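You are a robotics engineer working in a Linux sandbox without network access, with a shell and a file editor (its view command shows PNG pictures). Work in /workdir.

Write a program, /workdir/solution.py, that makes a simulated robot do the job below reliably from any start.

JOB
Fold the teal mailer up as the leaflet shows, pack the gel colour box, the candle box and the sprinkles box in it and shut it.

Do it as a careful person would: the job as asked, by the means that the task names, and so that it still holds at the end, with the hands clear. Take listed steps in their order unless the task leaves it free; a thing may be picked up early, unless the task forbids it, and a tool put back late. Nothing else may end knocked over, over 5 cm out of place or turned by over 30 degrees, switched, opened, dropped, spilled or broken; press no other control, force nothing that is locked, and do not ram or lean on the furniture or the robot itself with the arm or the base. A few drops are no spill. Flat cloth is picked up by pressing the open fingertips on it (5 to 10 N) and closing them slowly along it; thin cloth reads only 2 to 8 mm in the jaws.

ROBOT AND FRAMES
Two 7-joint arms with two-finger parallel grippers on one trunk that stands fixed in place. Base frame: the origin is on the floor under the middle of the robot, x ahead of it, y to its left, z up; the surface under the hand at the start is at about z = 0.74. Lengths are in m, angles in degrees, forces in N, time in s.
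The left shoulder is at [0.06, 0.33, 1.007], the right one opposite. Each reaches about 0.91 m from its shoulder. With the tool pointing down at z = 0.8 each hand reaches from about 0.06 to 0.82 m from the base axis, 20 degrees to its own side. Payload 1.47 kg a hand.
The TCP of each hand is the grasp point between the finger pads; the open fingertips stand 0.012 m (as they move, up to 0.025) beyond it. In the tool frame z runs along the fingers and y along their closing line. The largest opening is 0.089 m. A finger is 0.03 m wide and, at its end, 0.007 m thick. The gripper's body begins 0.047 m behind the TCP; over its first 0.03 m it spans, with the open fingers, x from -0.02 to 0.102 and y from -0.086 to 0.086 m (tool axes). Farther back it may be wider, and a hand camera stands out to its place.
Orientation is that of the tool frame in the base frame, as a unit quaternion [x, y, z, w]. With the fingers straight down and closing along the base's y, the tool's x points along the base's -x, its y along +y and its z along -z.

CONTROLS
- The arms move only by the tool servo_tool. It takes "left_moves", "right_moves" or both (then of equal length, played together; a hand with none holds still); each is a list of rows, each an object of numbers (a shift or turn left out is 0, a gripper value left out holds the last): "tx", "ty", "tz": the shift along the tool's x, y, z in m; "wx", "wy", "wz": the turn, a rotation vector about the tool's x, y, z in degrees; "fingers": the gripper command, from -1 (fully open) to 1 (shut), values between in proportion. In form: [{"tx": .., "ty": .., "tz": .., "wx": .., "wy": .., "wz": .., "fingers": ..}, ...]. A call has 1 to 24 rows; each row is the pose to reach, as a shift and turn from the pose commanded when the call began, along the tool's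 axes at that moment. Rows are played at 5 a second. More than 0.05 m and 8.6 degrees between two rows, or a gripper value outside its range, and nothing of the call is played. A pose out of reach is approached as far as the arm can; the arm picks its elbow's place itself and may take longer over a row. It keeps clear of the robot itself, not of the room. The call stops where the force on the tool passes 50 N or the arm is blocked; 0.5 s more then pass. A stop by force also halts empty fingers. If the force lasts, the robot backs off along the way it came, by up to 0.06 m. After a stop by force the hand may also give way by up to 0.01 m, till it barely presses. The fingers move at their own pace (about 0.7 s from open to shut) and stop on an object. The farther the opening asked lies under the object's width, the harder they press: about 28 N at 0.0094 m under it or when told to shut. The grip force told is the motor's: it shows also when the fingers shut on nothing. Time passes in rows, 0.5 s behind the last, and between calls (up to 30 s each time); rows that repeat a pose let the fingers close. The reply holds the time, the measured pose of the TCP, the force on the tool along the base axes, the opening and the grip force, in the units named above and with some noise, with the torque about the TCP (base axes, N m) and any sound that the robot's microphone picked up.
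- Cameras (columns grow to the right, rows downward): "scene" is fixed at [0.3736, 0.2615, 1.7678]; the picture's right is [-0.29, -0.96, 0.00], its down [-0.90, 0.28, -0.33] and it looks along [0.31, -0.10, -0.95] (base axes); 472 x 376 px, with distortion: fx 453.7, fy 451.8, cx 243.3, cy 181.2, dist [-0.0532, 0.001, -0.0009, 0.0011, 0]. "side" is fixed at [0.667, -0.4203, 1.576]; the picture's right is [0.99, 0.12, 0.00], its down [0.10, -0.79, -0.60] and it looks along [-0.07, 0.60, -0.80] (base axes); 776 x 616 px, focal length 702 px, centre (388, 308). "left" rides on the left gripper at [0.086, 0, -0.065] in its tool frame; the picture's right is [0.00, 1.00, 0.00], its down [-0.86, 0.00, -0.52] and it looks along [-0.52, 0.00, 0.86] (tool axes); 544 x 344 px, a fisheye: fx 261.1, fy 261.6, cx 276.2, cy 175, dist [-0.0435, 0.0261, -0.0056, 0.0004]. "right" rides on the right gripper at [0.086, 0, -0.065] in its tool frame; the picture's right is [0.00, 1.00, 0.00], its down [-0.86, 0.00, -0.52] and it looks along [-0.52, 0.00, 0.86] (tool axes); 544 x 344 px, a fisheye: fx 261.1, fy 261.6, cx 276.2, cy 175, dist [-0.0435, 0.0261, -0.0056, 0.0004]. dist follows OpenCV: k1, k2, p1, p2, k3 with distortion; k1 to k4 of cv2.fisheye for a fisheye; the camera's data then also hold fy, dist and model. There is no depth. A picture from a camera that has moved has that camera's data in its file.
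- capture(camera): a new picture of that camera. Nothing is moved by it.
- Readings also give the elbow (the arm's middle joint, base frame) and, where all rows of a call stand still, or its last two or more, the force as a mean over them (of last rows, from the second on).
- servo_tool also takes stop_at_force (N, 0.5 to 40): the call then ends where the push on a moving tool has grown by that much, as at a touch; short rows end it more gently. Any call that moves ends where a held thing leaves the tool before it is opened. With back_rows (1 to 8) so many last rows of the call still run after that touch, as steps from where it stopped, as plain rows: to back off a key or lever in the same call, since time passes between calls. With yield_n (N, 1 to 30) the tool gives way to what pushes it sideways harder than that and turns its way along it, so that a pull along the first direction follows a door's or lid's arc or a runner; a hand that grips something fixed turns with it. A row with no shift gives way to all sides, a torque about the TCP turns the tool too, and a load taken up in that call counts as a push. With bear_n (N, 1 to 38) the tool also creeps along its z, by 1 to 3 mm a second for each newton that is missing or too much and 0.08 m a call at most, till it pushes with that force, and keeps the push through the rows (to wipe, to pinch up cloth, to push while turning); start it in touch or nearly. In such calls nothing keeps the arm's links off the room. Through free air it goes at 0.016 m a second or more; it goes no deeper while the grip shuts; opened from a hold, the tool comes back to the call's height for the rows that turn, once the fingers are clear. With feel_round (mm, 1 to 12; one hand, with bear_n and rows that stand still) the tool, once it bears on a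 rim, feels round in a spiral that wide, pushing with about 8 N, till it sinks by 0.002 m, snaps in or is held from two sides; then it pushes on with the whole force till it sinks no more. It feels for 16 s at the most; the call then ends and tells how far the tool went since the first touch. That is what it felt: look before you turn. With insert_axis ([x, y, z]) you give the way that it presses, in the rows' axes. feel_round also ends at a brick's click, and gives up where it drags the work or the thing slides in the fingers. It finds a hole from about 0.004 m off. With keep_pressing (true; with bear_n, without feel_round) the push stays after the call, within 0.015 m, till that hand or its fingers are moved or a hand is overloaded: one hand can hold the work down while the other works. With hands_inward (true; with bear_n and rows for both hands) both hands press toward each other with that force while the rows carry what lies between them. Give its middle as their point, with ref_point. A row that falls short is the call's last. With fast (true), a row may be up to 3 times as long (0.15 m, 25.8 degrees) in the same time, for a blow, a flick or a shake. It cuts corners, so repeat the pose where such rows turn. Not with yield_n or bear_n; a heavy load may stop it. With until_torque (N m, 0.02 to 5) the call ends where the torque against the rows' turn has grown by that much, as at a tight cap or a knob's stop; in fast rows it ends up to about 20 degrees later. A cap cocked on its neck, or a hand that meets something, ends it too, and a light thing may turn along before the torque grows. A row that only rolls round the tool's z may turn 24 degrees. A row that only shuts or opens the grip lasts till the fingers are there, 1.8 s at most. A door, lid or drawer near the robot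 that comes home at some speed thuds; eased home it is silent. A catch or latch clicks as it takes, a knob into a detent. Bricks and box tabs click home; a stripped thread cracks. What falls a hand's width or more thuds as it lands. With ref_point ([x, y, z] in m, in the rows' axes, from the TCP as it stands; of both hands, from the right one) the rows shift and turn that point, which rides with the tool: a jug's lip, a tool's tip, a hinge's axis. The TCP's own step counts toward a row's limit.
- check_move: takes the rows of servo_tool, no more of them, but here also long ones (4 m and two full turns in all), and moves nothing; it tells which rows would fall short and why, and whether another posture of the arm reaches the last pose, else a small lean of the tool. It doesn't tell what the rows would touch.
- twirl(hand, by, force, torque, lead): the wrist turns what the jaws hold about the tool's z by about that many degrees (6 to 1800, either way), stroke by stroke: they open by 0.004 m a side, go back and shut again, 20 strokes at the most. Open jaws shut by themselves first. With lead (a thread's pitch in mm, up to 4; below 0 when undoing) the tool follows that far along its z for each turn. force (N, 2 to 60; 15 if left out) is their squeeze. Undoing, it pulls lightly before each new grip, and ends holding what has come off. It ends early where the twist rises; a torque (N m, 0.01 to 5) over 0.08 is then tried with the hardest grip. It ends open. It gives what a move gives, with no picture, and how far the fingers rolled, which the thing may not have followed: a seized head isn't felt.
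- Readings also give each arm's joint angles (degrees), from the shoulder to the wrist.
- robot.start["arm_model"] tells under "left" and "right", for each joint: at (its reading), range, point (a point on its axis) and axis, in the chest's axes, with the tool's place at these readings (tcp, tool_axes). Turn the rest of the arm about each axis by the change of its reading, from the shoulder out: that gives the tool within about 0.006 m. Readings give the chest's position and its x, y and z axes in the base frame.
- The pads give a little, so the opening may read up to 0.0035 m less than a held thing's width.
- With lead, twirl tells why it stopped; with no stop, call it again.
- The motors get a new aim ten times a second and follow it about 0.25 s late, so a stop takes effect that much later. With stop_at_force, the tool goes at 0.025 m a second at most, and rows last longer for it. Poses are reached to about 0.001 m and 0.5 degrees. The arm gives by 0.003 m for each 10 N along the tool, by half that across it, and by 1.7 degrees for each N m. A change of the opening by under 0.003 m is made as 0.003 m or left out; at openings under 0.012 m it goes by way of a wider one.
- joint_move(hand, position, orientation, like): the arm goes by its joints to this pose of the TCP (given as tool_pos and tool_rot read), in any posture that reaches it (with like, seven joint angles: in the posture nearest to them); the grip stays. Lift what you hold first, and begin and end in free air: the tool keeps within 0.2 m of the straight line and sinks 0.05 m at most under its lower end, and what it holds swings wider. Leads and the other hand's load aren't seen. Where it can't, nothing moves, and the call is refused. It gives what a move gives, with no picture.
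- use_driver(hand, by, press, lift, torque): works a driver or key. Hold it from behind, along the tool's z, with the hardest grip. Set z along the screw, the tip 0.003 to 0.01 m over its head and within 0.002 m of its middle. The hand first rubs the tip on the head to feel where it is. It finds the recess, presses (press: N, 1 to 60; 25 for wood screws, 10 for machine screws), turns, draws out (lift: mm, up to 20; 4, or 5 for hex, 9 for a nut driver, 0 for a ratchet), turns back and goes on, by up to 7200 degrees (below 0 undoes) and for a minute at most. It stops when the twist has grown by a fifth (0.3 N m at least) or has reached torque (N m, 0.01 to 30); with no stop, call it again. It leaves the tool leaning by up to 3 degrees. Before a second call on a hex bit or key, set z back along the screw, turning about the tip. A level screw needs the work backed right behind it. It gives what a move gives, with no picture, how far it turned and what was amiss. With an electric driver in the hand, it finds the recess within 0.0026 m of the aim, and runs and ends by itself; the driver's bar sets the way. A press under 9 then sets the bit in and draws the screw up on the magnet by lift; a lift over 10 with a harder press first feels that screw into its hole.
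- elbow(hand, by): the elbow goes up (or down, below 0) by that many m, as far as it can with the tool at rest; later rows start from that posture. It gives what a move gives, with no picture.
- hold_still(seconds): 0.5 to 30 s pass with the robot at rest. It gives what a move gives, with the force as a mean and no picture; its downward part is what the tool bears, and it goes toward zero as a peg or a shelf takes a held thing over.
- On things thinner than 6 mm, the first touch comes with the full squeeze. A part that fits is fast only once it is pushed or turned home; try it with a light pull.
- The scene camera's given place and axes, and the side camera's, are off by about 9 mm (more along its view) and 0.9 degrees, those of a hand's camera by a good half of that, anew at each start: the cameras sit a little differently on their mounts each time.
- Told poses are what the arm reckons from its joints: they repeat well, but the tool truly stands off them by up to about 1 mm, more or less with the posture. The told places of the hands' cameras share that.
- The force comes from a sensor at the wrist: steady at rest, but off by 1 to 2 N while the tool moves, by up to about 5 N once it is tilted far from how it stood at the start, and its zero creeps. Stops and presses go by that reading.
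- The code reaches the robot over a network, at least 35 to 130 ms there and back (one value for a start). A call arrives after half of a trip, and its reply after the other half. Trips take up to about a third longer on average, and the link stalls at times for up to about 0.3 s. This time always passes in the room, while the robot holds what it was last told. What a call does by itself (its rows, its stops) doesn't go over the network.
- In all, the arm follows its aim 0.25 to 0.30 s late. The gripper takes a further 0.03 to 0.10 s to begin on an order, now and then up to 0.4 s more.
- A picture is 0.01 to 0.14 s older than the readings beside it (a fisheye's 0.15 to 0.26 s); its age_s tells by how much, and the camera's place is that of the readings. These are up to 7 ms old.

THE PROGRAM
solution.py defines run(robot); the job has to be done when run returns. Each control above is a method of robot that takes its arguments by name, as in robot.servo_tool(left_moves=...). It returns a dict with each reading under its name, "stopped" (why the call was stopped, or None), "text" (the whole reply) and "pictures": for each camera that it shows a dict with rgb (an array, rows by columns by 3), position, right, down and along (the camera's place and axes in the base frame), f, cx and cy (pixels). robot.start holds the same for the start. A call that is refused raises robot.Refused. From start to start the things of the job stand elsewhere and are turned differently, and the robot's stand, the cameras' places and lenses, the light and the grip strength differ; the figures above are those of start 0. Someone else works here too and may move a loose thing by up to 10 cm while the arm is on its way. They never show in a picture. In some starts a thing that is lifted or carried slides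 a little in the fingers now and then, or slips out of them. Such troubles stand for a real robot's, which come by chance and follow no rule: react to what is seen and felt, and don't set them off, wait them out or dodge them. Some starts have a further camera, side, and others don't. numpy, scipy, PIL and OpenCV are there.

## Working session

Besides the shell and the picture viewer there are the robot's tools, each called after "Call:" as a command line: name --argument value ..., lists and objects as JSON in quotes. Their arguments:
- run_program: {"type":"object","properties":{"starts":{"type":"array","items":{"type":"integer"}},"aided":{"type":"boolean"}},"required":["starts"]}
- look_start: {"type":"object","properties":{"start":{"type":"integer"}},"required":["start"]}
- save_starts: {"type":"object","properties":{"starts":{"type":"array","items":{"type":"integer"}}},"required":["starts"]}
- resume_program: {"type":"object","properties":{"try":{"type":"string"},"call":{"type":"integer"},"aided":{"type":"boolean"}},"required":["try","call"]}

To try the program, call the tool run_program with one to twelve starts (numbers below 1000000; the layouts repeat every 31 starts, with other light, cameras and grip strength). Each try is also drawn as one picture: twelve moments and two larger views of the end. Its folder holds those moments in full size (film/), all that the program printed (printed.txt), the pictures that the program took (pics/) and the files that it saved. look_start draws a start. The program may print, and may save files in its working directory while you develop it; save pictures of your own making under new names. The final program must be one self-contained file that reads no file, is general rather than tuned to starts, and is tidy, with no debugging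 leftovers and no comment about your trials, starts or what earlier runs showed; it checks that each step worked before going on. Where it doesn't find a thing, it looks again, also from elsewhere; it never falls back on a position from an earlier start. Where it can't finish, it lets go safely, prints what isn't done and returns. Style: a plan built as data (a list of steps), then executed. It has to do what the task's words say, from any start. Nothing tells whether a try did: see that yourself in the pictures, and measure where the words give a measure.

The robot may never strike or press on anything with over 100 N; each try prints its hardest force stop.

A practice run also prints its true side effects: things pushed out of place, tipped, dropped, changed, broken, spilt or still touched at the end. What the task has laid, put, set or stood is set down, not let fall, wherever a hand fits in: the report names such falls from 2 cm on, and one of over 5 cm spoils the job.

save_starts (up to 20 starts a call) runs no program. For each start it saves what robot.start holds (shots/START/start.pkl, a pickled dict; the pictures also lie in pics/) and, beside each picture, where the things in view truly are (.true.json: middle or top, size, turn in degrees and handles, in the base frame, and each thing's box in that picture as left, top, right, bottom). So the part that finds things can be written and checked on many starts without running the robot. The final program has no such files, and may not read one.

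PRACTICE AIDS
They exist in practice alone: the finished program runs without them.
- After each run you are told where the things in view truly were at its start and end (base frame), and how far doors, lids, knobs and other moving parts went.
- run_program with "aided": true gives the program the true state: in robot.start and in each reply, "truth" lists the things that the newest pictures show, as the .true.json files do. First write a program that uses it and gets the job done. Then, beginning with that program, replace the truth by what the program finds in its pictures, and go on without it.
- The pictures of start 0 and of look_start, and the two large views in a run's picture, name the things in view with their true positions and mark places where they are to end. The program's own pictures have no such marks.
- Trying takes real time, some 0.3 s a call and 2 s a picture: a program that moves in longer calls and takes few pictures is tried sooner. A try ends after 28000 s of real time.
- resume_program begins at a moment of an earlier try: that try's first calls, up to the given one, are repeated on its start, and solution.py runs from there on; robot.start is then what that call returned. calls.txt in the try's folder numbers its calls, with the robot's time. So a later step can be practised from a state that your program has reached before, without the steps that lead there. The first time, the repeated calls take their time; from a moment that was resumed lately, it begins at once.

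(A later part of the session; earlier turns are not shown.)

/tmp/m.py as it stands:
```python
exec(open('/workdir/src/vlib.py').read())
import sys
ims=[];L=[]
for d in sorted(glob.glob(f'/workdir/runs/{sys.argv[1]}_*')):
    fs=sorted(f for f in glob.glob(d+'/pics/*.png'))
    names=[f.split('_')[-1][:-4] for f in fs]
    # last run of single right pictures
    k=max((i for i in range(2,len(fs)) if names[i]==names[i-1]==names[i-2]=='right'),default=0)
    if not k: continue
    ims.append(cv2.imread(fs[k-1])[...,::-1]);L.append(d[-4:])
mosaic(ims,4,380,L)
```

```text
truly, parts that move: teal mailer right front ear turns from 90 (shut) to 0 (open) degrees: -0 at the start, -0.8 to 159.9 on the way, 89.6 at the end; teal mailer right inner wall turns from 90 (shut) to 0 (open) degrees: 0 at the start, 0 to 134.2 on the way, 95 at the end; teal mailer front wall turns from 90 (shut) to 0 (open) degrees: 0 at the start, 0 to 134.4 on the way, 89.2 at the end; teal mailer right wall top turns from 90 (shut) to 0 (open) degrees: 0 at the start, 0 to 90 on the way, 84.4 at the end; teal mailer left front ear turns from 90 (shut) to 0 (open) degrees: -0 at the start, -0.8 to 157.9 on the way, 89.6 at the end; teal mailer right outer wall turns from 90 (shut) to 0 (open) degrees: 0 at the start, -0.4 to 90.4 on the way, 89.6 at the end; teal mailer left outer wall turns from 90 (shut) to 0 (open) degrees: 0 at the start, 0 to 90.4 on the way, 89.6 at the end; teal mailer left wall top turns from 90 (shut) to 0 (open) degrees: 0 at the start, 0 to 89.9 on the way, 88.2 at the end
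The mailer is folded, packed and shut.

start 1064: the program ran to its end; ended at 724 s after 427 calls; force stops 0; side effects: none; picture: runs/076_start1064/film.png
truly, at the start (base frame, m): teal mailer middle [0.487, 0.076, 0.741], turned -71.0 degrees; gel colour box middle [0.608, -0.291, 0.757], turned -88.0 degrees; teal mailer inside top [0.491, 0.078, 0.743], turned -71.0 degrees; candle box middle [0.424, -0.291, 0.757], turned -87.0 degrees; sprinkles box middle [0.516, -0.291, 0.758], turned -94.0 degrees; teal mailer back wall middle [0.582, 0.109, 0.741], turned to -0.0 degrees (shut 90.0, open 0.0); teal mailer front wall middle [0.392, 0.044, 0.741], turned to 0.0 degrees (shut 90.0, open 0.0); teal mailer left outer wall middle [0.441, 0.211, 0.741], turned to 0.0 degrees (shut 90.0, open 0.0); teal mailer left back ear middle [0.537, 0.236, 0.741], turned to 0.0 degrees (shut 90.0, open 0.0); black slate board middle [0.516, -0.291, 0.744], turned -90.0 degrees; teal mailer left front ear middle [0.349, 0.172, 0.741], turned to -0.0 degrees (shut 90.0, open 0.0); teal mailer right outer wall middle [0.533, -0.058, 0.741], turned to 0.0 degrees (shut 90.0, open 0.0); teal mailer left wall top middle [0.429, 0.247, 0.741], turned to 0.0 degrees (shut 90.0, open 0.0); teal mailer right back ear middle [0.625, -0.019, 0.741], turned to 0.0 degrees (shut 90.0, open 0.0); teal mailer right front ear middle [0.437, -0.083, 0.741], turned to -0.0 degrees (shut 90.0, open 0.0); teal mailer lid middle [0.676, 0.141, 0.741], turned to 0.0 degrees (shut 90.0, open 0.0)
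truly, at the end (base frame, m): teal mailer middle [0.479, 0.131, 0.741], turned -91.0 degrees; gel colour box middle [0.479, 0.192, 0.752], turned -2.0 degrees; teal mailer inside top [0.483, 0.131, 0.743], turned -91.0 degrees; candle box middle [0.478, 0.07, 0.752], turned -1.0 degrees; sprinkles box middle [0.476, 0.13, 0.753], turned -2.0 degrees; teal mailer left wall top middle [0.48, 0.236, 0.81], turned to 87.7 degrees (shut 90.0, open 0.0); teal mailer left outer wall middle [0.48, 0.24, 0.776], turned to 89.6 degrees (shut 90.0, open 0.0); teal mailer left inner wall middle [0.48, 0.232, 0.776], turned to 91.7 degrees (shut 90.0, open 0.0); teal mailer left lid wing middle [0.48, 0.228, 0.782], turned to 89.1 degrees (shut 90.0, open 0.0); teal mailer left back ear middle [0.516, 0.236, 0.774], turned to 89.6 degrees (shut 90.0, open 0.0); teal mailer left front ear middle [0.443, 0.237, 0.775], turned to 89.6 degrees (shut 90.0, open 0.0); teal mailer lid middle [0.479, 0.131, 0.807], turned to 90.8 degrees (shut 90.0, open 0.0); teal mailer back wall middle [0.545, 0.13, 0.776], turned to 91.1 degrees (shut 90.0, open 0.0); teal mailer tuck flap middle [0.415, 0.132, 0.775], turned to 88.9 degrees (shut 90.0, open 0.0); teal mailer front wall middle [0.412, 0.132, 0.775], turned to 89.2 degrees (shut 90.0, open 0.0); teal mailer right wall top middle [0.477, 0.026, 0.81], turned to 83.6 degrees (shut 90.0, open 0.0)
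truly, parts that move: teal mailer back wall turns from 90 (shut) to 0 (open) degrees: -0 at the start, -1.6 to 125.8 on the way, 91.1 at the end; teal mailer front wall turns from 90 (shut) to 0 (open) degrees: 0 at the start, 0 to 134.7 on the way, 89.2 at the end; teal mailer left outer wall turns from 90 (shut) to 0 (open) degrees: 0 at the start, 0 to 90.4 on the way, 89.6 at the end; teal mailer left back ear turns from 90 (shut) to 0 (open) degrees: 0 at the start, -1.3 to 157.6 on the way, 89.6 at the end; teal mailer left front ear turns from 90 (shut) to 0 (open) degrees: -0 at the start, -1.2 to 156 on the way, 89.6 at the end; teal mailer right outer wall turns from 90 (shut) to 0 (open) degrees: 0 at the start, -0.4 to 90.5 on the way, 89.6 at the end; teal mailer left wall top turns from 90 (shut) to 0 (open) degrees: 0 at the start, -1.3 to 88.9 on the way, 87.7 at the end; teal mailer right back ear turns from 90 (shut) to 0 (open) degrees: 0 at the start, 0 to 160.4 on the way, 89.6 at the end
The mailer is folded, packed and shut.

start 1065: the program ran to its end; ended at 723 s after 432 calls; force stops 0; side effects: none; picture: runs/076_start1065/film.png
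truly, at the start (base frame, m): teal mailer middle [0.522, 0.248, 0.741], turned -61.0 degrees; gel colour box middle [0.476, -0.267, 0.757], turned -175.0 degrees; teal mailer inside top [0.525, 0.25, 0.743], turned -61.0 degrees; candle box middle [0.466, -0.083, 0.757], turned -174.0 degrees; sprinkles box middle [0.471, -0.175, 0.758], turned 179.0 degrees; teal mailer left front ear middle [0.37, 0.318, 0.741], turned to -0.0 degrees (shut 90.0, open 0.0); teal mailer front wall middle [0.434, 0.2, 0.741], turned to 0.0 degrees (shut 90.0, open 0.0); teal mailer left outer wall middle [0.453, 0.373, 0.741], turned to 0.0 degrees (shut 90.0, open 0.0); black slate board middle [0.471, -0.175, 0.744], turned -177.0 degrees; teal mailer left wall top middle [0.435, 0.406, 0.741], turned to 0.0 degrees (shut 90.0, open 0.0); teal mailer left inner wall middle [0.417, 0.438, 0.741], turned to 0.0 degrees (shut 90.0, open 0.0); teal mailer left back ear middle [0.543, 0.414, 0.741], turned to 0.0 degrees (shut 90.0, open 0.0); teal mailer back wall middle [0.61, 0.297, 0.741], turned to -0.0 degrees (shut 90.0, open 0.0); teal mailer right front ear middle [0.5, 0.082, 0.741], turned to -0.0 degrees (shut 90.0, open 0.0); teal mailer right outer wall middle [0.591, 0.124, 0.741], turned to 0.0 degrees (shut 90.0, open 0.0); teal mailer right back ear middle [0.674, 0.178, 0.741], turned to 0.0 degrees (shut 90.0, open 0.0)
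truly, at the end (base frame, m): teal mailer middle [0.482, 0.128, 0.741], turned -90.0 degrees; gel colour box middle [0.478, 0.186, 0.752], turned 0.0 degrees; teal mailer inside top [0.486, 0.128, 0.743], turned -90.0 degrees; candle box middle [0.483, 0.065, 0.752], turned 180.0 degrees; sprinkles box middle [0.483, 0.125, 0.753], turned 179.0 degrees; teal mailer left wall top middle [0.483, 0.233, 0.81], turned to 87.8 degrees (shut 90.0, open 0.0); teal mailer left outer wall middle [0.483, 0.236, 0.776], turned to 89.6 degrees (shut 90.0, open 0.0); teal mailer left inner wall middle [0.483, 0.229, 0.776], turned to 91.6 degrees (shut 90.0, open 0.0); teal mailer left lid wing middle [0.483, 0.225, 0.782], turned to 89.1 degrees (shut 90.0, open 0.0); teal mailer left back ear middle [0.519, 0.232, 0.774], turned to 89.6 degrees (shut 90.0, open 0.0); teal mailer left front ear middle [0.446, 0.233, 0.775], turned to 89.6 degrees (shut 90.0, open 0.0); teal mailer lid middle [0.482, 0.128, 0.807], turned to 90.8 degrees (shut 90.0, open 0.0); black slate board middle [0.471, -0.175, 0.744], turned -177.0 degrees; teal mailer back wall middle [0.548, 0.127, 0.776], turned to 91.1 degrees (shut 90.0, open 0.0); teal mailer tuck flap middle [0.418, 0.128, 0.775], turned to 88.9 degrees (shut 90.0, open 0.0); teal mailer front wall middle [0.415, 0.128, 0.775], turned to 89.2 degrees (shut 90.0, open 0.0)
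truly, parts that move: teal mailer left front ear turns from 90 (shut) to 0 (open) degrees: -0 at the start, -2 to 156.2 on the way, 89.6 at the end; teal mailer front wall turns from 90 (shut) to 0 (open) degrees: 0 at the start, 0 to 135.4 on the way, 89.2 at the end; teal mailer left outer wall turns from 90 (shut) to 0 (open) degrees: 0 at the start, 0 to 90.4 on the way, 89.6 at the end; teal mailer left wall top turns from 90 (shut) to 0 (open) degrees: 0 at the start, -2.3 to 89.4 on the way, 87.8 at the end; teal mailer left inner wall turns from 90 (shut) to 0 (open) degrees: 0 at the start, 0 to 135.3 on the way, 91.6 at the end; teal mailer left back ear turns from 90 (shut) to 0 (open) degrees: 0 at the start, 0 to 159 on the way, 89.6 at the end; teal mailer back wall turns from 90 (shut) to 0 (open) degrees: -0 at the start, -1.6 to 125 on the way, 91.1 at the end; teal mailer right front ear turns from 90 (shut) to 0 (open) degrees: -0 at the start, -2 to 158.4 on the way, 89.6 at the end
The mailer is folded, packed and shut.

start 1066: the program ran to its end; ended at 674 s after 419 calls; force stops 0; side effects: none; picture: runs/076_start1066/film.png
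truly, at the start (base frame, m): teal mailer middle [0.564, 0.179, 0.741], turned -17.0 degrees; gel colour box middle [0.65, -0.137, 0.757], turned -68.0 degrees; teal mailer inside top [0.565, 0.183, 0.743], turned -17.0 degrees; candle box middle [0.477, -0.201, 0.757], turned -67.0 degrees; sprinkles box middle [0.563, -0.169, 0.758], turned -74.0 degrees; black slate board middle [0.563, -0.169, 0.744], turned -70.0 degrees; teal mailer left front ear middle [0.406, 0.122, 0.741], turned to -0.0 degrees (shut 90.0, open 0.0); teal mailer left outer wall middle [0.428, 0.22, 0.741], turned to 0.0 degrees (shut 90.0, open 0.0); teal mailer left wall top middle [0.392, 0.23, 0.741], turned to 0.0 degrees (shut 90.0, open 0.0); teal mailer front wall middle [0.535, 0.083, 0.741], turned to 0.0 degrees (shut 90.0, open 0.0); teal mailer left inner wall middle [0.357, 0.241, 0.741], turned to 0.0 degrees (shut 90.0, open 0.0); teal mailer left back ear middle [0.463, 0.312, 0.741], turned to 0.0 degrees (shut 90.0, open 0.0); teal mailer back wall middle [0.593, 0.275, 0.741], turned to -0.0 degrees (shut 90.0, open 0.0); teal mailer right front ear middle [0.665, 0.045, 0.741], turned to -0.0 degrees (shut 90.0, open 0.0); teal mailer right outer wall middle [0.701, 0.138, 0.741], turned to 0.0 degrees (shut 90.0, open 0.0); teal mailer left lid wing middle [0.504, 0.406, 0.741], turned to 0.0 degrees (shut 90.0, open 0.0)
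truly, at the end (base frame, m): teal mailer middle [0.478, 0.13, 0.741], turned -90.0 degrees; gel colour box middle [0.473, 0.191, 0.752], turned 0.0 degrees; teal mailer inside top [0.482, 0.13, 0.743], turned -90.0 degrees; candle box middle [0.479, 0.065, 0.752], turned 1.0 degrees; sprinkles box middle [0.477, 0.127, 0.753], turned 1.0 degrees; teal mailer left wall top middle [0.479, 0.235, 0.81], turned to 87.9 degrees (shut 90.0, open 0.0); teal mailer left outer wall middle [0.479, 0.239, 0.776], turned to 89.6 degrees (shut 90.0, open 0.0); teal mailer left inner wall middle [0.479, 0.232, 0.776], turned to 91.5 degrees (shut 90.0, open 0.0); teal mailer left lid wing middle [0.479, 0.227, 0.782], turned to 91.1 degrees (shut 90.0, open 0.0); teal mailer left back ear middle [0.515, 0.235, 0.774], turned to 89.6 degrees (shut 90.0, open 0.0); teal mailer left front ear middle [0.442, 0.236, 0.775], turned to 89.6 degrees (shut 90.0, open 0.0); teal mailer lid middle [0.479, 0.13, 0.807], turned to 90.8 degrees (shut 90.0, open 0.0); teal mailer back wall middle [0.544, 0.13, 0.776], turned to 91.1 degrees (shut 90.0, open 0.0); teal mailer tuck flap middle [0.414, 0.131, 0.774], turned to 88.8 degrees (shut 90.0, open 0.0); teal mailer front wall middle [0.411, 0.131, 0.775], turned to 89.2 degrees (shut 90.0, open 0.0); teal mailer right wall top middle [0.478, 0.025, 0.81], turned to 83.8 degrees (shut 90.0, open 0.0)
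truly, parts that move: teal mailer left front ear turns from 90 (shut) to 0 (open) degrees: -0 at the start, -1.4 to 157.4 on the way, 89.6 at the end; teal mailer left outer wall turns from 90 (shut) to 0 (open) degrees: 0 at the start, 0 to 90.4 on the way, 89.6 at the end; teal mailer left wall top turns from 90 (shut) to 0 (open) degrees: 0 at the start, -3.6 to 89.6 on the way, 87.9 at the end; teal mailer front wall turns from 90 (shut) to 0 (open) degrees: 0 at the start, 0 to 134.9 on the way, 89.2 at the end; teal mailer left inner wall turns from 90 (shut) to 0 (open) degrees: 0 at the start, 0 to 135.4 on the way, 91.5 at the end; teal mailer left back ear turns from 90 (shut) to 0 (open) degrees: 0 at the start, -3.2 to 157.3 on the way, 89.6 at the end; teal mailer back wall turns from 90 (shut) to 0 (open) degrees: -0 at the start, -1.6 to 126.4 on the way, 91.1 at the end; teal mailer right front ear turns from 90 (shut) to 0 (open) degrees: -0 at the start, -1.4 to 158.4 on the way, 89.6 at the end
The mailer is folded, packed and shut.

start 1067: the program ran to its end; ended at 681 s after 423 calls; force stops 0; side effects: none; picture: runs/076_start1067/film.png
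truly, at the start (base frame, m): teal mailer middle [0.536, 0.194, 0.741], turned -71.0 degrees; gel colour box middle [0.496, -0.279, 0.757], turned 129.0 degrees; teal mailer inside top [0.54, 0.195, 0.743], turned -71.0 degrees; candle box middle [0.644, -0.169, 0.757], turned 130.0 degrees; sprinkles box middle [0.57, -0.224, 0.758], turned 123.0 degrees; black slate board middle [0.57, -0.224, 0.744], turned 127.0 degrees; teal mailer right inner wall middle [0.608, -0.011, 0.741], turned to 0.0 degrees (shut 90.0, open 0.0); teal mailer front wall middle [0.442, 0.161, 0.741], turned to 0.0 degrees (shut 90.0, open 0.0); teal mailer right wall top middle [0.596, 0.024, 0.741], turned to 0.0 degrees (shut 90.0, open 0.0); teal mailer right front ear middle [0.487, 0.034, 0.741], turned to -0.0 degrees (shut 90.0, open 0.0); teal mailer left front ear middle [0.398, 0.289, 0.741], turned to -0.0 degrees (shut 90.0, open 0.0); teal mailer right outer wall middle [0.583, 0.059, 0.741], turned to 0.0 degrees (shut 90.0, open 0.0); teal mailer left outer wall middle [0.489, 0.328, 0.741], turned to 0.0 degrees (shut 90.0, open 0.0); teal mailer left wall top middle [0.477, 0.364, 0.741], turned to 0.0 degrees (shut 90.0, open 0.0); teal mailer back wall middle [0.631, 0.227, 0.741], turned to -0.0 degrees (shut 90.0, open 0.0); teal mailer left inner wall middle [0.465, 0.398, 0.741], turned to 0.0 degrees (shut 90.0, open 0.0)
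truly, at the end (base frame, m): teal mailer middle [0.479, 0.132, 0.741], turned -90.0 degrees; gel colour box middle [0.479, 0.191, 0.752], turned 179.0 degrees; teal mailer inside top [0.483, 0.132, 0.743], turned -90.0 degrees; candle box middle [0.478, 0.068, 0.752], turned -179.0 degrees; sprinkles box middle [0.478, 0.129, 0.753], turned 180.0 degrees; teal mailer left wall top middle [0.479, 0.237, 0.81], turned to 87.1 degrees (shut 90.0, open 0.0); teal mailer left outer wall middle [0.479, 0.24, 0.776], turned to 89.6 degrees (shut 90.0, open 0.0); teal mailer left inner wall middle [0.479, 0.233, 0.776], turned to 92.3 degrees (shut 90.0, open 0.0); teal mailer left lid wing middle [0.479, 0.228, 0.782], turned to 91.5 degrees (shut 90.0, open 0.0); teal mailer left back ear middle [0.515, 0.237, 0.774], turned to 89.6 degrees (shut 90.0, open 0.0); teal mailer left front ear middle [0.442, 0.237, 0.775], turned to 89.6 degrees (shut 90.0, open 0.0); teal mailer lid middle [0.48, 0.132, 0.807], turned to 90.8 degrees (shut 90.0, open 0.0); teal mailer back wall middle [0.545, 0.132, 0.776], turned to 91.1 degrees (shut 90.0, open 0.0); teal mailer tuck flap middle [0.415, 0.132, 0.774], turned to 88.8 degrees (shut 90.0, open 0.0); teal mailer front wall middle [0.412, 0.132, 0.775], turned to 89.2 degrees (shut 90.0, open 0.0); teal mailer right wall top middle [0.48, 0.027, 0.81], turned to 86.2 degrees (shut 90.0, open 0.0)
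truly, parts that move: teal mailer right inner wall turns from 90 (shut) to 0 (open) degrees: 0 at the start, 0 to 134.5 on the way, 93.2 at the end; teal mailer front wall turns from 90 (shut) to 0 (open) degrees: 0 at the start, 0 to 134.2 on the way, 89.2 at the end; teal mailer right wall top turns from 90 (shut) to 0 (open) degrees: 0 at the start, -0.1 to 90.5 on the way, 86.2 at the end; teal mailer right front ear turns from 90 (shut) to 0 (open) degrees: -0 at the start, -0.3 to 159.3 on the way, 89.6 at the end; teal mailer left front ear turns from 90 (shut) to 0 (open) degrees: -0 at the start, -0.2 to 155.8 on the way, 89.6 at the end; teal mailer right outer wall turns from 90 (shut) to 0 (open) degrees: 0 at the start, -0.5 to 90.5 on the way, 89.6 at the end; teal mailer left outer wall turns from 90 (shut) to 0 (open) degrees: 0 at the start, 0 to 90.4 on the way, 89.6 at the end; teal mailer left wall top turns from 90 (shut) to 0 (open) degrees: 0 at the start, -0.9 to 89 on the way, 87.1 at the end
The mailer is folded, packed and shut.

start 1068: the program ran to its end; ended at 837 s after 495 calls; force stops 0; side effects: none; picture: runs/076_start1068/film.png
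truly, at the start (base frame, m): teal mailer middle [0.506, 0.13, 0.741], turned -87.0 degrees; gel colour box middle [0.45, -0.386, 0.757], turned 148.0 degrees; teal mailer inside top [0.51, 0.13, 0.743], turned -87.0 degrees; candle box middle [0.552, -0.233, 0.757], turned 149.0 degrees; sprinkles box middle [0.501, -0.31, 0.758], turned 142.0 degrees; teal mailer front wall middle [0.406, 0.124, 0.741], turned to 0.0 degrees (shut 90.0, open 0.0); black slate board middle [0.501, -0.31, 0.744], turned 146.0 degrees; teal mailer right front ear middle [0.415, -0.011, 0.741], turned to -0.0 degrees (shut 90.0, open 0.0); teal mailer right outer wall middle [0.515, -0.012, 0.741], turned to 0.0 degrees (shut 90.0, open 0.0); teal mailer back wall middle [0.607, 0.136, 0.741], turned to -0.0 degrees (shut 90.0, open 0.0); teal mailer left front ear middle [0.399, 0.259, 0.741], turned to -0.0 degrees (shut 90.0, open 0.0); teal mailer right wall top middle [0.517, -0.049, 0.741], turned to 0.0 degrees (shut 90.0, open 0.0); teal mailer left outer wall middle [0.498, 0.272, 0.741], turned to 0.0 degrees (shut 90.0, open 0.0); teal mailer right back ear middle [0.613, 0.001, 0.741], turned to 0.0 degrees (shut 90.0, open 0.0); teal mailer right inner wall middle [0.519, -0.086, 0.741], turned to 0.0 degrees (shut 90.0, open 0.0); teal mailer left wall top middle [0.495, 0.31, 0.741], turned to 0.0 degrees (shut 90.0, open 0.0)
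truly, at the end (base frame, m): teal mailer middle [0.475, 0.132, 0.741], turned -89.0 degrees; gel colour box middle [0.475, 0.194, 0.752], turned -179.0 degrees; teal mailer inside top [0.479, 0.132, 0.743], turned -89.0 degrees; candle box middle [0.477, 0.071, 0.752], turned -179.0 degrees; sprinkles box middle [0.482, 0.131, 0.753], turned -179.0 degrees; teal mailer left wall top middle [0.473, 0.237, 0.81], turned to 87.2 degrees (shut 90.0, open 0.0); teal mailer left outer wall middle [0.473, 0.24, 0.776], turned to 89.6 degrees (shut 90.0, open 0.0); teal mailer left inner wall middle [0.473, 0.233, 0.776], turned to 92.2 degrees (shut 90.0, open 0.0); teal mailer left lid wing middle [0.473, 0.228, 0.782], turned to 90.9 degrees (shut 90.0, open 0.0); teal mailer left back ear middle [0.509, 0.238, 0.774], turned to 89.6 degrees (shut 90.0, open 0.0); teal mailer left front ear middle [0.436, 0.236, 0.775], turned to 89.6 degrees (shut 90.0, open 0.0); teal mailer lid middle [0.475, 0.132, 0.807], turned to 90.9 degrees (shut 90.0, open 0.0); teal mailer back wall middle [0.54, 0.133, 0.776], turned to 91.1 degrees (shut 90.0, open 0.0); teal mailer tuck flap middle [0.411, 0.131, 0.774], turned to 88.8 degrees (shut 90.0, open 0.0); teal mailer front wall middle [0.408, 0.131, 0.775], turned to 89.2 degrees (shut 90.0, open 0.0); teal mailer right wall top middle [0.476, 0.027, 0.81], turned to 79.9 degrees (shut 90.0, open 0.0)
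truly, parts that move: teal mailer front wall turns from 90 (shut) to 0 (open) degrees: 0 at the start, 0 to 135.1 on the way, 89.2 at the end; teal mailer right front ear turns from 90 (shut) to 0 (open) degrees: -0 at the start, -2 to 156.9 on the way, 89.6 at the end; teal mailer right outer wall turns from 90 (shut) to 0 (open) degrees: 0 at the start, -0.3 to 90.4 on the way, 89.7 at the end; teal mailer back wall turns from 90 (shut) to 0 (open) degrees: -0 at the start, -1.6 to 124 on the way, 91.1 at the end; teal mailer left front ear turns from 90 (shut) to 0 (open) degrees: -0 at the start, -2 to 155.6 on the way, 89.6 at the end; teal mailer right wall top turns from 90 (shut) to 0 (open) degrees: 0 at the start, 0 to 83.9 on the way, 79.9 at the end; teal mailer left outer wall turns from 90 (shut) to 0 (open) degrees: 0 at the start, 0 to 90.4 on the way, 89.6 at the end; teal mailer right back ear turns from 90 (shut) to 0 (open) degrees: 0 at the start, 0 to 159.1 on the way, 89.6 at the end
Could not raise the back wall: the fold ('wall', -1) stands at only 4 degrees
The mailer is folded, packed and shut.

start 1069: the program ran to its end; ended at 705 s after 430 calls; force stops 0; side effects: none; picture: runs/076_start1069/film.png
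truly, at the start (base frame, m): teal mailer middle [0.56, 0.254, 0.741], turned -84.0 degrees; gel colour box middle [0.509, -0.162, 0.757], turned 85.0 degrees; teal mailer inside top [0.564, 0.254, 0.743], turned -84.0 degrees; candle box middle [0.691, -0.184, 0.757], turned 86.0 degrees; sprinkles box middle [0.6, -0.173, 0.758], turned 79.0 degrees; black slate board middle [0.6, -0.173, 0.744], turned 83.0 degrees; teal mailer front wall middle [0.46, 0.244, 0.741], turned to 0.0 degrees (shut 90.0, open 0.0); teal mailer right inner wall middle [0.582, 0.038, 0.741], turned to 0.0 degrees (shut 90.0, open 0.0); teal mailer left front ear middle [0.447, 0.378, 0.741], turned to -0.0 degrees (shut 90.0, open 0.0); teal mailer right front ear middle [0.475, 0.109, 0.741], turned to -0.0 degrees (shut 90.0, open 0.0); teal mailer left outer wall middle [0.545, 0.396, 0.741], turned to 0.0 degrees (shut 90.0, open 0.0); teal mailer right wall top middle [0.578, 0.075, 0.741], turned to 0.0 degrees (shut 90.0, open 0.0); teal mailer right outer wall middle [0.575, 0.112, 0.741], turned to 0.0 degrees (shut 90.0, open 0.0); teal mailer left wall top middle [0.541, 0.433, 0.741], turned to 0.0 degrees (shut 90.0, open 0.0); teal mailer back wall middle [0.66, 0.264, 0.741], turned to -0.0 degrees (shut 90.0, open 0.0); teal mailer left inner wall middle [0.537, 0.469, 0.741], turned to 0.0 degrees (shut 90.0, open 0.0)
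truly, at the end (base frame, m): teal mailer middle [0.478, 0.133, 0.741], turned -91.0 degrees; gel colour box middle [0.482, 0.195, 0.752], turned 178.0 degrees; teal mailer inside top [0.482, 0.133, 0.743], turned -91.0 degrees; candle box middle [0.48, 0.072, 0.752], turned 180.0 degrees; sprinkles box middle [0.48, 0.133, 0.753], turned 178.0 degrees; teal mailer left wall top middle [0.48, 0.238, 0.81], turned to 88.5 degrees (shut 90.0, open 0.0); teal mailer left outer wall middle [0.48, 0.241, 0.776], turned to 89.6 degrees (shut 90.0, open 0.0); teal mailer left inner wall middle [0.48, 0.234, 0.776], turned to 90.9 degrees (shut 90.0, open 0.0); teal mailer left lid wing middle [0.48, 0.23, 0.782], turned to 89.1 degrees (shut 90.0, open 0.0); teal mailer left back ear middle [0.516, 0.237, 0.774], turned to 89.6 degrees (shut 90.0, open 0.0); teal mailer left front ear middle [0.443, 0.239, 0.775], turned to 89.6 degrees (shut 90.0, open 0.0); teal mailer lid middle [0.478, 0.133, 0.807], turned to 90.9 degrees (shut 90.0, open 0.0); teal mailer back wall middle [0.544, 0.131, 0.776], turned to 91.1 degrees (shut 90.0, open 0.0); teal mailer tuck flap middle [0.414, 0.134, 0.774], turned to 88.8 degrees (shut 90.0, open 0.0); teal mailer front wall middle [0.411, 0.134, 0.775], turned to 89.2 degrees (shut 90.0, open 0.0); teal mailer right wall top middle [0.475, 0.028, 0.81], turned to 82.8 degrees (shut 90.0, open 0.0)
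truly, parts that move: teal mailer front wall turns from 90 (shut) to 0 (open) degrees: 0 at the start, 0 to 134.3 on the way, 89.2 at the end; teal mailer right inner wall turns from 90 (shut) to 0 (open) degrees: 0 at the start, 0 to 135.3 on the way, 96.5 at the end; teal mailer left front ear turns from 90 (shut) to 0 (open) degrees: -0 at the start, -0.3 to 156.4 on the way, 89.6 at the end; teal mailer right front ear turns from 90 (shut) to 0 (open) degrees: -0 at the start, -0.3 to 159 on the way, 89.6 at the end; teal mailer left outer wall turns from 90 (shut) to 0 (open) degrees: 0 at the start, 0 to 90.4 on the way, 89.6 at the end; teal mailer right wall top turns from 90 (shut) to 0 (open) degrees: 0 at the start, -0.1 to 86.7 on the way, 82.8 at the end; teal mailer right outer wall turns from 90 (shut) to 0 (open) degrees: 0 at the start, -0.6 to 90.4 on the way, 89.6 at the end; teal mailer left wall top turns from 90 (shut) to 0 (open) degrees: 0 at the start, -0.7 to 89.9 on the way, 88.5 at the end
The mailer is folded, packed and shut.

start 1070: the program ran to its end; ended at 716 s after 436 calls; force stops 0; side effects: none; picture: runs/076_start1070/film.png
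truly, at the start (base frame, m): teal mailer middle [0.564, 0.217, 0.741], turned -91.0 degrees; gel colour box middle [0.632, -0.132, 0.757], turned -65.0 degrees; teal mailer inside top [0.568, 0.217, 0.743], turned -91.0 degrees; candle box middle [0.463, -0.205, 0.757], turned -64.0 degrees; sprinkles box middle [0.547, -0.169, 0.758], turned -71.0 degrees; teal mailer front wall middle [0.464, 0.219, 0.741], turned to 0.0 degrees (shut 90.0, open 0.0); teal mailer right front ear middle [0.463, 0.084, 0.741], turned to -0.0 degrees (shut 90.0, open 0.0); black slate board middle [0.547, -0.169, 0.744], turned -67.0 degrees; teal mailer right outer wall middle [0.562, 0.075, 0.741], turned to 0.0 degrees (shut 90.0, open 0.0); teal mailer left front ear middle [0.467, 0.354, 0.741], turned to -0.0 degrees (shut 90.0, open 0.0); teal mailer right wall top middle [0.561, 0.037, 0.741], turned to 0.0 degrees (shut 90.0, open 0.0); teal mailer right inner wall middle [0.561, 0.0, 0.741], turned to 0.0 degrees (shut 90.0, open 0.0); teal mailer left outer wall middle [0.567, 0.359, 0.741], turned to 0.0 degrees (shut 90.0, open 0.0); teal mailer back wall middle [0.665, 0.215, 0.741], turned to -0.0 degrees (shut 90.0, open 0.0); teal mailer right back ear middle [0.661, 0.08, 0.741], turned to 0.0 degrees (shut 90.0, open 0.0); teal mailer left wall top middle [0.567, 0.397, 0.741], turned to 0.0 degrees (shut 90.0, open 0.0)
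truly, at the end (base frame, m): teal mailer middle [0.475, 0.137, 0.741], turned -91.0 degrees; gel colour box middle [0.476, 0.197, 0.752], turned -2.0 degrees; teal mailer inside top [0.479, 0.137, 0.743], turned -91.0 degrees; candle box middle [0.473, 0.075, 0.752], turned 0.0 degrees; sprinkles box middle [0.474, 0.134, 0.753], turned -1.0 degrees; teal mailer left wall top middle [0.476, 0.242, 0.81], turned to 87.3 degrees (shut 90.0, open 0.0); teal mailer left outer wall middle [0.476, 0.246, 0.776], turned to 89.6 degrees (shut 90.0, open 0.0); teal mailer left inner wall middle [0.476, 0.239, 0.776], turned to 92.1 degrees (shut 90.0, open 0.0); teal mailer left lid wing middle [0.476, 0.235, 0.782], turned to 89.1 degrees (shut 90.0, open 0.0); teal mailer left back ear middle [0.512, 0.242, 0.774], turned to 89.6 degrees (shut 90.0, open 0.0); teal mailer left front ear middle [0.439, 0.243, 0.775], turned to 89.6 degrees (shut 90.0, open 0.0); teal mailer lid middle [0.475, 0.137, 0.807], turned to 90.8 degrees (shut 90.0, open 0.0); teal mailer back wall middle [0.541, 0.136, 0.776], turned to 91.1 degrees (shut 90.0, open 0.0); teal mailer tuck flap middle [0.411, 0.138, 0.774], turned to 88.9 degrees (shut 90.0, open 0.0); teal mailer front wall middle [0.408, 0.138, 0.775], turned to 89.2 degrees (shut 90.0, open 0.0); black slate board middle [0.547, -0.169, 0.744], turned -67.0 degrees
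truly, parts that move: teal mailer front wall turns from 90 (shut) to 0 (open) degrees: 0 at the start, 0 to 135.2 on the way, 89.2 at the end; teal mailer right front ear turns from 90 (shut) to 0 (open) degrees: -0 at the start, -1.9 to 158.2 on the way, 89.6 at the end; teal mailer right outer wall turns from 90 (shut) to 0 (open) degrees: 0 at the start, -0.6 to 90.4 on the way, 89.6 at the end; teal mailer left front ear turns from 90 (shut) to 0 (open) degrees: -0 at the start, -1.9 to 156.9 on the way, 89.6 at the end; teal mailer right wall top turns from 90 (shut) to 0 (open) degrees: 0 at the start, 0 to 90.5 on the way, 86.1 at the end; teal mailer right inner wall turns from 90 (shut) to 0 (open) degrees: 0 at the start, 0 to 136.1 on the way, 93.2 at the end; teal mailer left outer wall turns from 90 (shut) to 0 (open) degrees: 0 at the start, 0 to 90.4 on the way, 89.6 at the end; teal mailer back wall turns from 90 (shut) to 0 (open) degrees: -0 at the start, -1.7 to 123.2 on the way, 91.1 at the end
The mailer is folded, packed and shut.

start 1071: the program ran to its end; ended at 703 s after 421 calls; force stops 0; side effects: none; picture: runs/076_start1071/film.png
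truly, at the start (base frame, m): teal mailer middle [0.484, 0.205, 0.741], turned -61.0 degrees; gel colour box middle [0.526, -0.273, 0.757], turned -125.0 degrees; teal mailer inside top [0.487, 0.207, 0.743], turned -61.0 degrees; candle box middle [0.38, -0.161, 0.757], turned -124.0 degrees; sprinkles box middle [0.453, -0.217, 0.758], turned -131.0 degrees; black slate board middle [0.453, -0.217, 0.744], turned -127.0 degrees; teal mailer front wall middle [0.396, 0.156, 0.741], turned to 0.0 degrees (shut 90.0, open 0.0); teal mailer right front ear middle [0.463, 0.039, 0.741], turned to -0.0 degrees (shut 90.0, open 0.0); teal mailer right outer wall middle [0.553, 0.08, 0.741], turned to 0.0 degrees (shut 90.0, open 0.0); teal mailer right wall top middle [0.571, 0.048, 0.741], turned to 0.0 degrees (shut 90.0, open 0.0); teal mailer back wall middle [0.572, 0.254, 0.741], turned to -0.0 degrees (shut 90.0, open 0.0); teal mailer left front ear middle [0.331, 0.274, 0.741], turned to -0.0 degrees (shut 90.0, open 0.0); teal mailer right inner wall middle [0.589, 0.015, 0.741], turned to 0.0 degrees (shut 90.0, open 0.0); teal mailer left outer wall middle [0.414, 0.329, 0.741], turned to 0.0 degrees (shut 90.0, open 0.0); teal mailer right back ear middle [0.636, 0.135, 0.741], turned to 0.0 degrees (shut 90.0, open 0.0); teal mailer left wall top middle [0.396, 0.362, 0.741], turned to 0.0 degrees (shut 90.0, open 0.0)
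truly, at the end (base frame, m): teal mailer middle [0.479, 0.128, 0.741], turned -90.0 degrees; gel colour box middle [0.48, 0.188, 0.752], turned -1.0 degrees; teal mailer inside top [0.483, 0.128, 0.743], turned -90.0 degrees; candle box middle [0.483, 0.066, 0.752], turned 1.0 degrees; sprinkles box middle [0.479, 0.126, 0.753], turned -1.0 degrees; teal mailer left wall top middle [0.479, 0.234, 0.81], turned to 87.4 degrees (shut 90.0, open 0.0); teal mailer left outer wall middle [0.479, 0.237, 0.776], turned to 89.6 degrees (shut 90.0, open 0.0); teal mailer left inner wall middle [0.479, 0.23, 0.776], turned to 92.0 degrees (shut 90.0, open 0.0); teal mailer left lid wing middle [0.479, 0.226, 0.782], turned to 89.5 degrees (shut 90.0, open 0.0); teal mailer left front ear middle [0.443, 0.234, 0.775], turned to 89.6 degrees (shut 90.0, open 0.0); teal mailer left back ear middle [0.515, 0.233, 0.774], turned to 89.6 degrees (shut 90.0, open 0.0); teal mailer lid middle [0.479, 0.128, 0.807], turned to 90.7 degrees (shut 90.0, open 0.0); black slate board middle [0.453, -0.217, 0.744], turned -127.0 degrees; teal mailer tuck flap middle [0.415, 0.129, 0.775], turned to 88.9 degrees (shut 90.0, open 0.0); teal mailer front wall middle [0.412, 0.129, 0.775], turned to 89.2 degrees (shut 90.0, open 0.0); teal mailer back wall middle [0.545, 0.128, 0.776], turned to 91.1 degrees (shut 90.0, open 0.0)
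truly, parts that move: teal mailer front wall turns from 90 (shut) to 0 (open) degrees: 0 at the start, 0 to 135.8 on the way, 89.2 at the end; teal mailer right front ear turns from 90 (shut) to 0 (open) degrees: -0 at the start, -2.8 to 156.1 on the way, 89.6 at the end; teal mailer right outer wall turns from 90 (shut) to 0 (open) degrees: 0 at the start, -0.5 to 90.4 on the way, 89.6 at the end; teal mailer right wall top turns from 90 (shut) to 0 (open) degrees: 0 at the start, 0 to 89.9 on the way, 86.5 at the end; teal mailer back wall turns from 90 (shut) to 0 (open) degrees: -0 at the start, -1.5 to 120.8 on the way, 91.1 at the end; teal mailer left front ear turns from 90 (shut) to 0 (open) degrees: -0 at the start, -2.8 to 154.1 on the way, 89.6 at the end; teal mailer right inner wall turns from 90 (shut) to 0 (open) degrees: 0 at the start, 0 to 134.8 on the way, 92.9 at the end; teal mailer left outer wall turns from 90 (shut) to 0 (open) degrees: 0 at the start, 0 to 90.4 on the way, 89.6 at the end
The mailer is folded, packed and shut.

start 1072: the program ran to its end; ended at 709 s after 429 calls; force stops 0; side effects: none; picture: runs/076_start1072/film.png
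truly, at the start (base frame, m): teal mailer middle [0.449, 0.196, 0.741], turned -127.0 degrees; gel colour box middle [0.325, -0.154, 0.757], turned 88.0 degrees; teal mailer inside top [0.452, 0.194, 0.743], turned -127.0 degrees; candle box middle [0.509, -0.166, 0.757], turned 89.0 degrees; sprinkles box middle [0.417, -0.16, 0.758], turned 82.0 degrees; black slate board middle [0.417, -0.16, 0.744], turned 86.0 degrees; teal mailer front wall middle [0.369, 0.257, 0.741], turned to 0.0 degrees (shut 90.0, open 0.0); teal mailer right outer wall middle [0.363, 0.083, 0.741], turned to 0.0 degrees (shut 90.0, open 0.0); teal mailer back wall middle [0.529, 0.135, 0.741], turned to -0.0 degrees (shut 90.0, open 0.0); teal mailer right front ear middle [0.288, 0.149, 0.741], turned to -0.0 degrees (shut 90.0, open 0.0); teal mailer right lid wing middle [0.535, -0.023, 0.741], turned to 0.0 degrees (shut 90.0, open 0.0); teal mailer left outer wall middle [0.535, 0.31, 0.741], turned to 0.0 degrees (shut 90.0, open 0.0); teal mailer left front ear middle [0.452, 0.364, 0.741], turned to -0.0 degrees (shut 90.0, open 0.0); teal mailer right wall top middle [0.34, 0.053, 0.741], turned to 0.0 degrees (shut 90.0, open 0.0); teal mailer right back ear middle [0.446, 0.029, 0.741], turned to 0.0 degrees (shut 90.0, open 0.0); teal mailer left wall top middle [0.558, 0.34, 0.741], turned to 0.0 degrees (shut 90.0, open 0.0)
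truly, at the end (base frame, m): teal mailer middle [0.481, 0.132, 0.741], turned -90.0 degrees; gel colour box middle [0.483, 0.193, 0.752], turned 180.0 degrees; teal mailer inside top [0.485, 0.132, 0.743], turned -90.0 degrees; candle box middle [0.481, 0.071, 0.752], turned -179.0 degrees; sprinkles box middle [0.48, 0.131, 0.753], turned -179.0 degrees; teal mailer left wall top middle [0.482, 0.237, 0.81], turned to 86.9 degrees (shut 90.0, open 0.0); teal mailer left outer wall middle [0.482, 0.24, 0.776], turned to 89.6 degrees (shut 90.0, open 0.0); teal mailer left inner wall middle [0.482, 0.233, 0.776], turned to 92.5 degrees (shut 90.0, open 0.0); teal mailer left lid wing middle [0.482, 0.229, 0.782], turned to 89.4 degrees (shut 90.0, open 0.0); teal mailer left back ear middle [0.517, 0.237, 0.774], turned to 89.6 degrees (shut 90.0, open 0.0); teal mailer left front ear middle [0.445, 0.237, 0.775], turned to 89.6 degrees (shut 90.0, open 0.0); teal mailer lid middle [0.482, 0.132, 0.807], turned to 90.7 degrees (shut 90.0, open 0.0); black slate board middle [0.417, -0.16, 0.744], turned 86.0 degrees; teal mailer back wall middle [0.547, 0.132, 0.776], turned to 91.1 degrees (shut 90.0, open 0.0); teal mailer tuck flap middle [0.418, 0.132, 0.775], turned to 88.9 degrees (shut 90.0, open 0.0); teal mailer front wall middle [0.414, 0.132, 0.775], turned to 89.2 degrees (shut 90.0, open 0.0)
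truly, parts that move: teal mailer front wall turns from 90 (shut) to 0 (open) degrees: 0 at the start, 0 to 135.8 on the way, 89.2 at the end; teal mailer right outer wall turns from 90 (shut) to 0 (open) degrees: 0 at the start, -0.6 to 90.4 on the way, 89.6 at the end; teal mailer back wall turns from 90 (shut) to 0 (open) degrees: -0 at the start, -1.6 to 124.4 on the way, 91.1 at the end; teal mailer right front ear turns from 90 (shut) to 0 (open) degrees: -0 at the start, -2.7 to 158 on the way, 89.6 at the end; teal mailer right lid wing turns from 90 (shut) to 0 (open) degrees: 0 at the start, -1.5 to 158.2 on the way, 93.7 at the end; teal mailer left outer wall turns from 90 (shut) to 0 (open) degrees: 0 at the start, 0 to 90.4 on the way, 89.6 at the end; teal mailer left front ear turns from 90 (shut) to 0 (open) degrees: -0 at the start, -2.7 to 155.7 on the way, 89.6 at the end; teal mailer right wall top turns from 90 (shut) to 0 (open) degrees: 0 at the start, 0 to 88.7 on the way, 84.7 at the end
The mailer is folded, packed and shut.
```

```bash
cd /workdir; cat src/lg; grep -n -i "click\|thud\|left the tool\|held thing" runs/076_start1068/calls.txt | cut -c1-200 | head; ls runs/076_start1068; head -c 1200 runs/076_start1068/calls.txt; python3 /tmp/m.py 076; cp v/a.png v/trays076.png
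```

```text
#!/bin/bash
# usage: lg dir from to
awk -v a=$2 -v b=$3 '/^#/{n=substr($1,2)+0} n>=a&&n<=b' /workdir/runs/$1/log.txt | sed 's/  */ /g' | cut -c1-${4:-170}
calls.txt
film
film.png
pics
printed.txt
solution.py
1 1.6 s joint_move
2 8.0 s joint_move
3 8.4 s capture
4 8.6 s capture
5 8.7 s capture
6 12.9 s joint_move
7 17.2 s joint_move
8 17.7 s capture
9 17.9 s capture
10 18.0 s capture
11 20.5 s joint_move
12 22.9 s joint_move
13 23.3 s capture
14 23.5 s capture
15 23.6 s capture
16 38.6 s joint_move
17 43.2 s servo_tool
18 43.7 s capture
19 43.8 s capture
20 44.0 s capture
21 46.8 s servo_tool
22 48.0 s servo_tool
23 49.7 s servo_tool
24 50.1 s capture
25 50.2 s capture
26 50.4 s capture
27 52.5 s servo_tool
28 53.9 s servo_tool
29 54.8 s servo_tool
30 56.5 s servo_tool
31 57.5 s servo_tool
32 60.1 s servo_tool
33 61.4 s servo_tool
34 61.8 s capture
35 62.0 s capture
36 62.2 s capture
37 66.4 s servo_tool
38 68.0 s servo_tool
39 70.5 s servo_tool
40 70.9 s capture
41 71.1 s capture
42 71.2 s capture
43 74.5 s servo_tool
44 75.0 s capture
45 75.1 s capture
46 75.2 s capture
47 78.7 s servo_tool
48 80.3 s servo_tool
49 82.1 s servo_tool
50 84.9 s servo_tool
51 88.4 s servo_tool
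52 90.6 s servo_tool
53 91.9 s servo_tool
54 95.3 s servo_tool
55 98.2 s servo_tool
56 99.6 s servo_tool
57 101.2 s servo_tool
58 103.5 s servo_tool
59 105.9 s servo_tool
60 107.2 s servo_tool
61 107.6 s capture
62 
```

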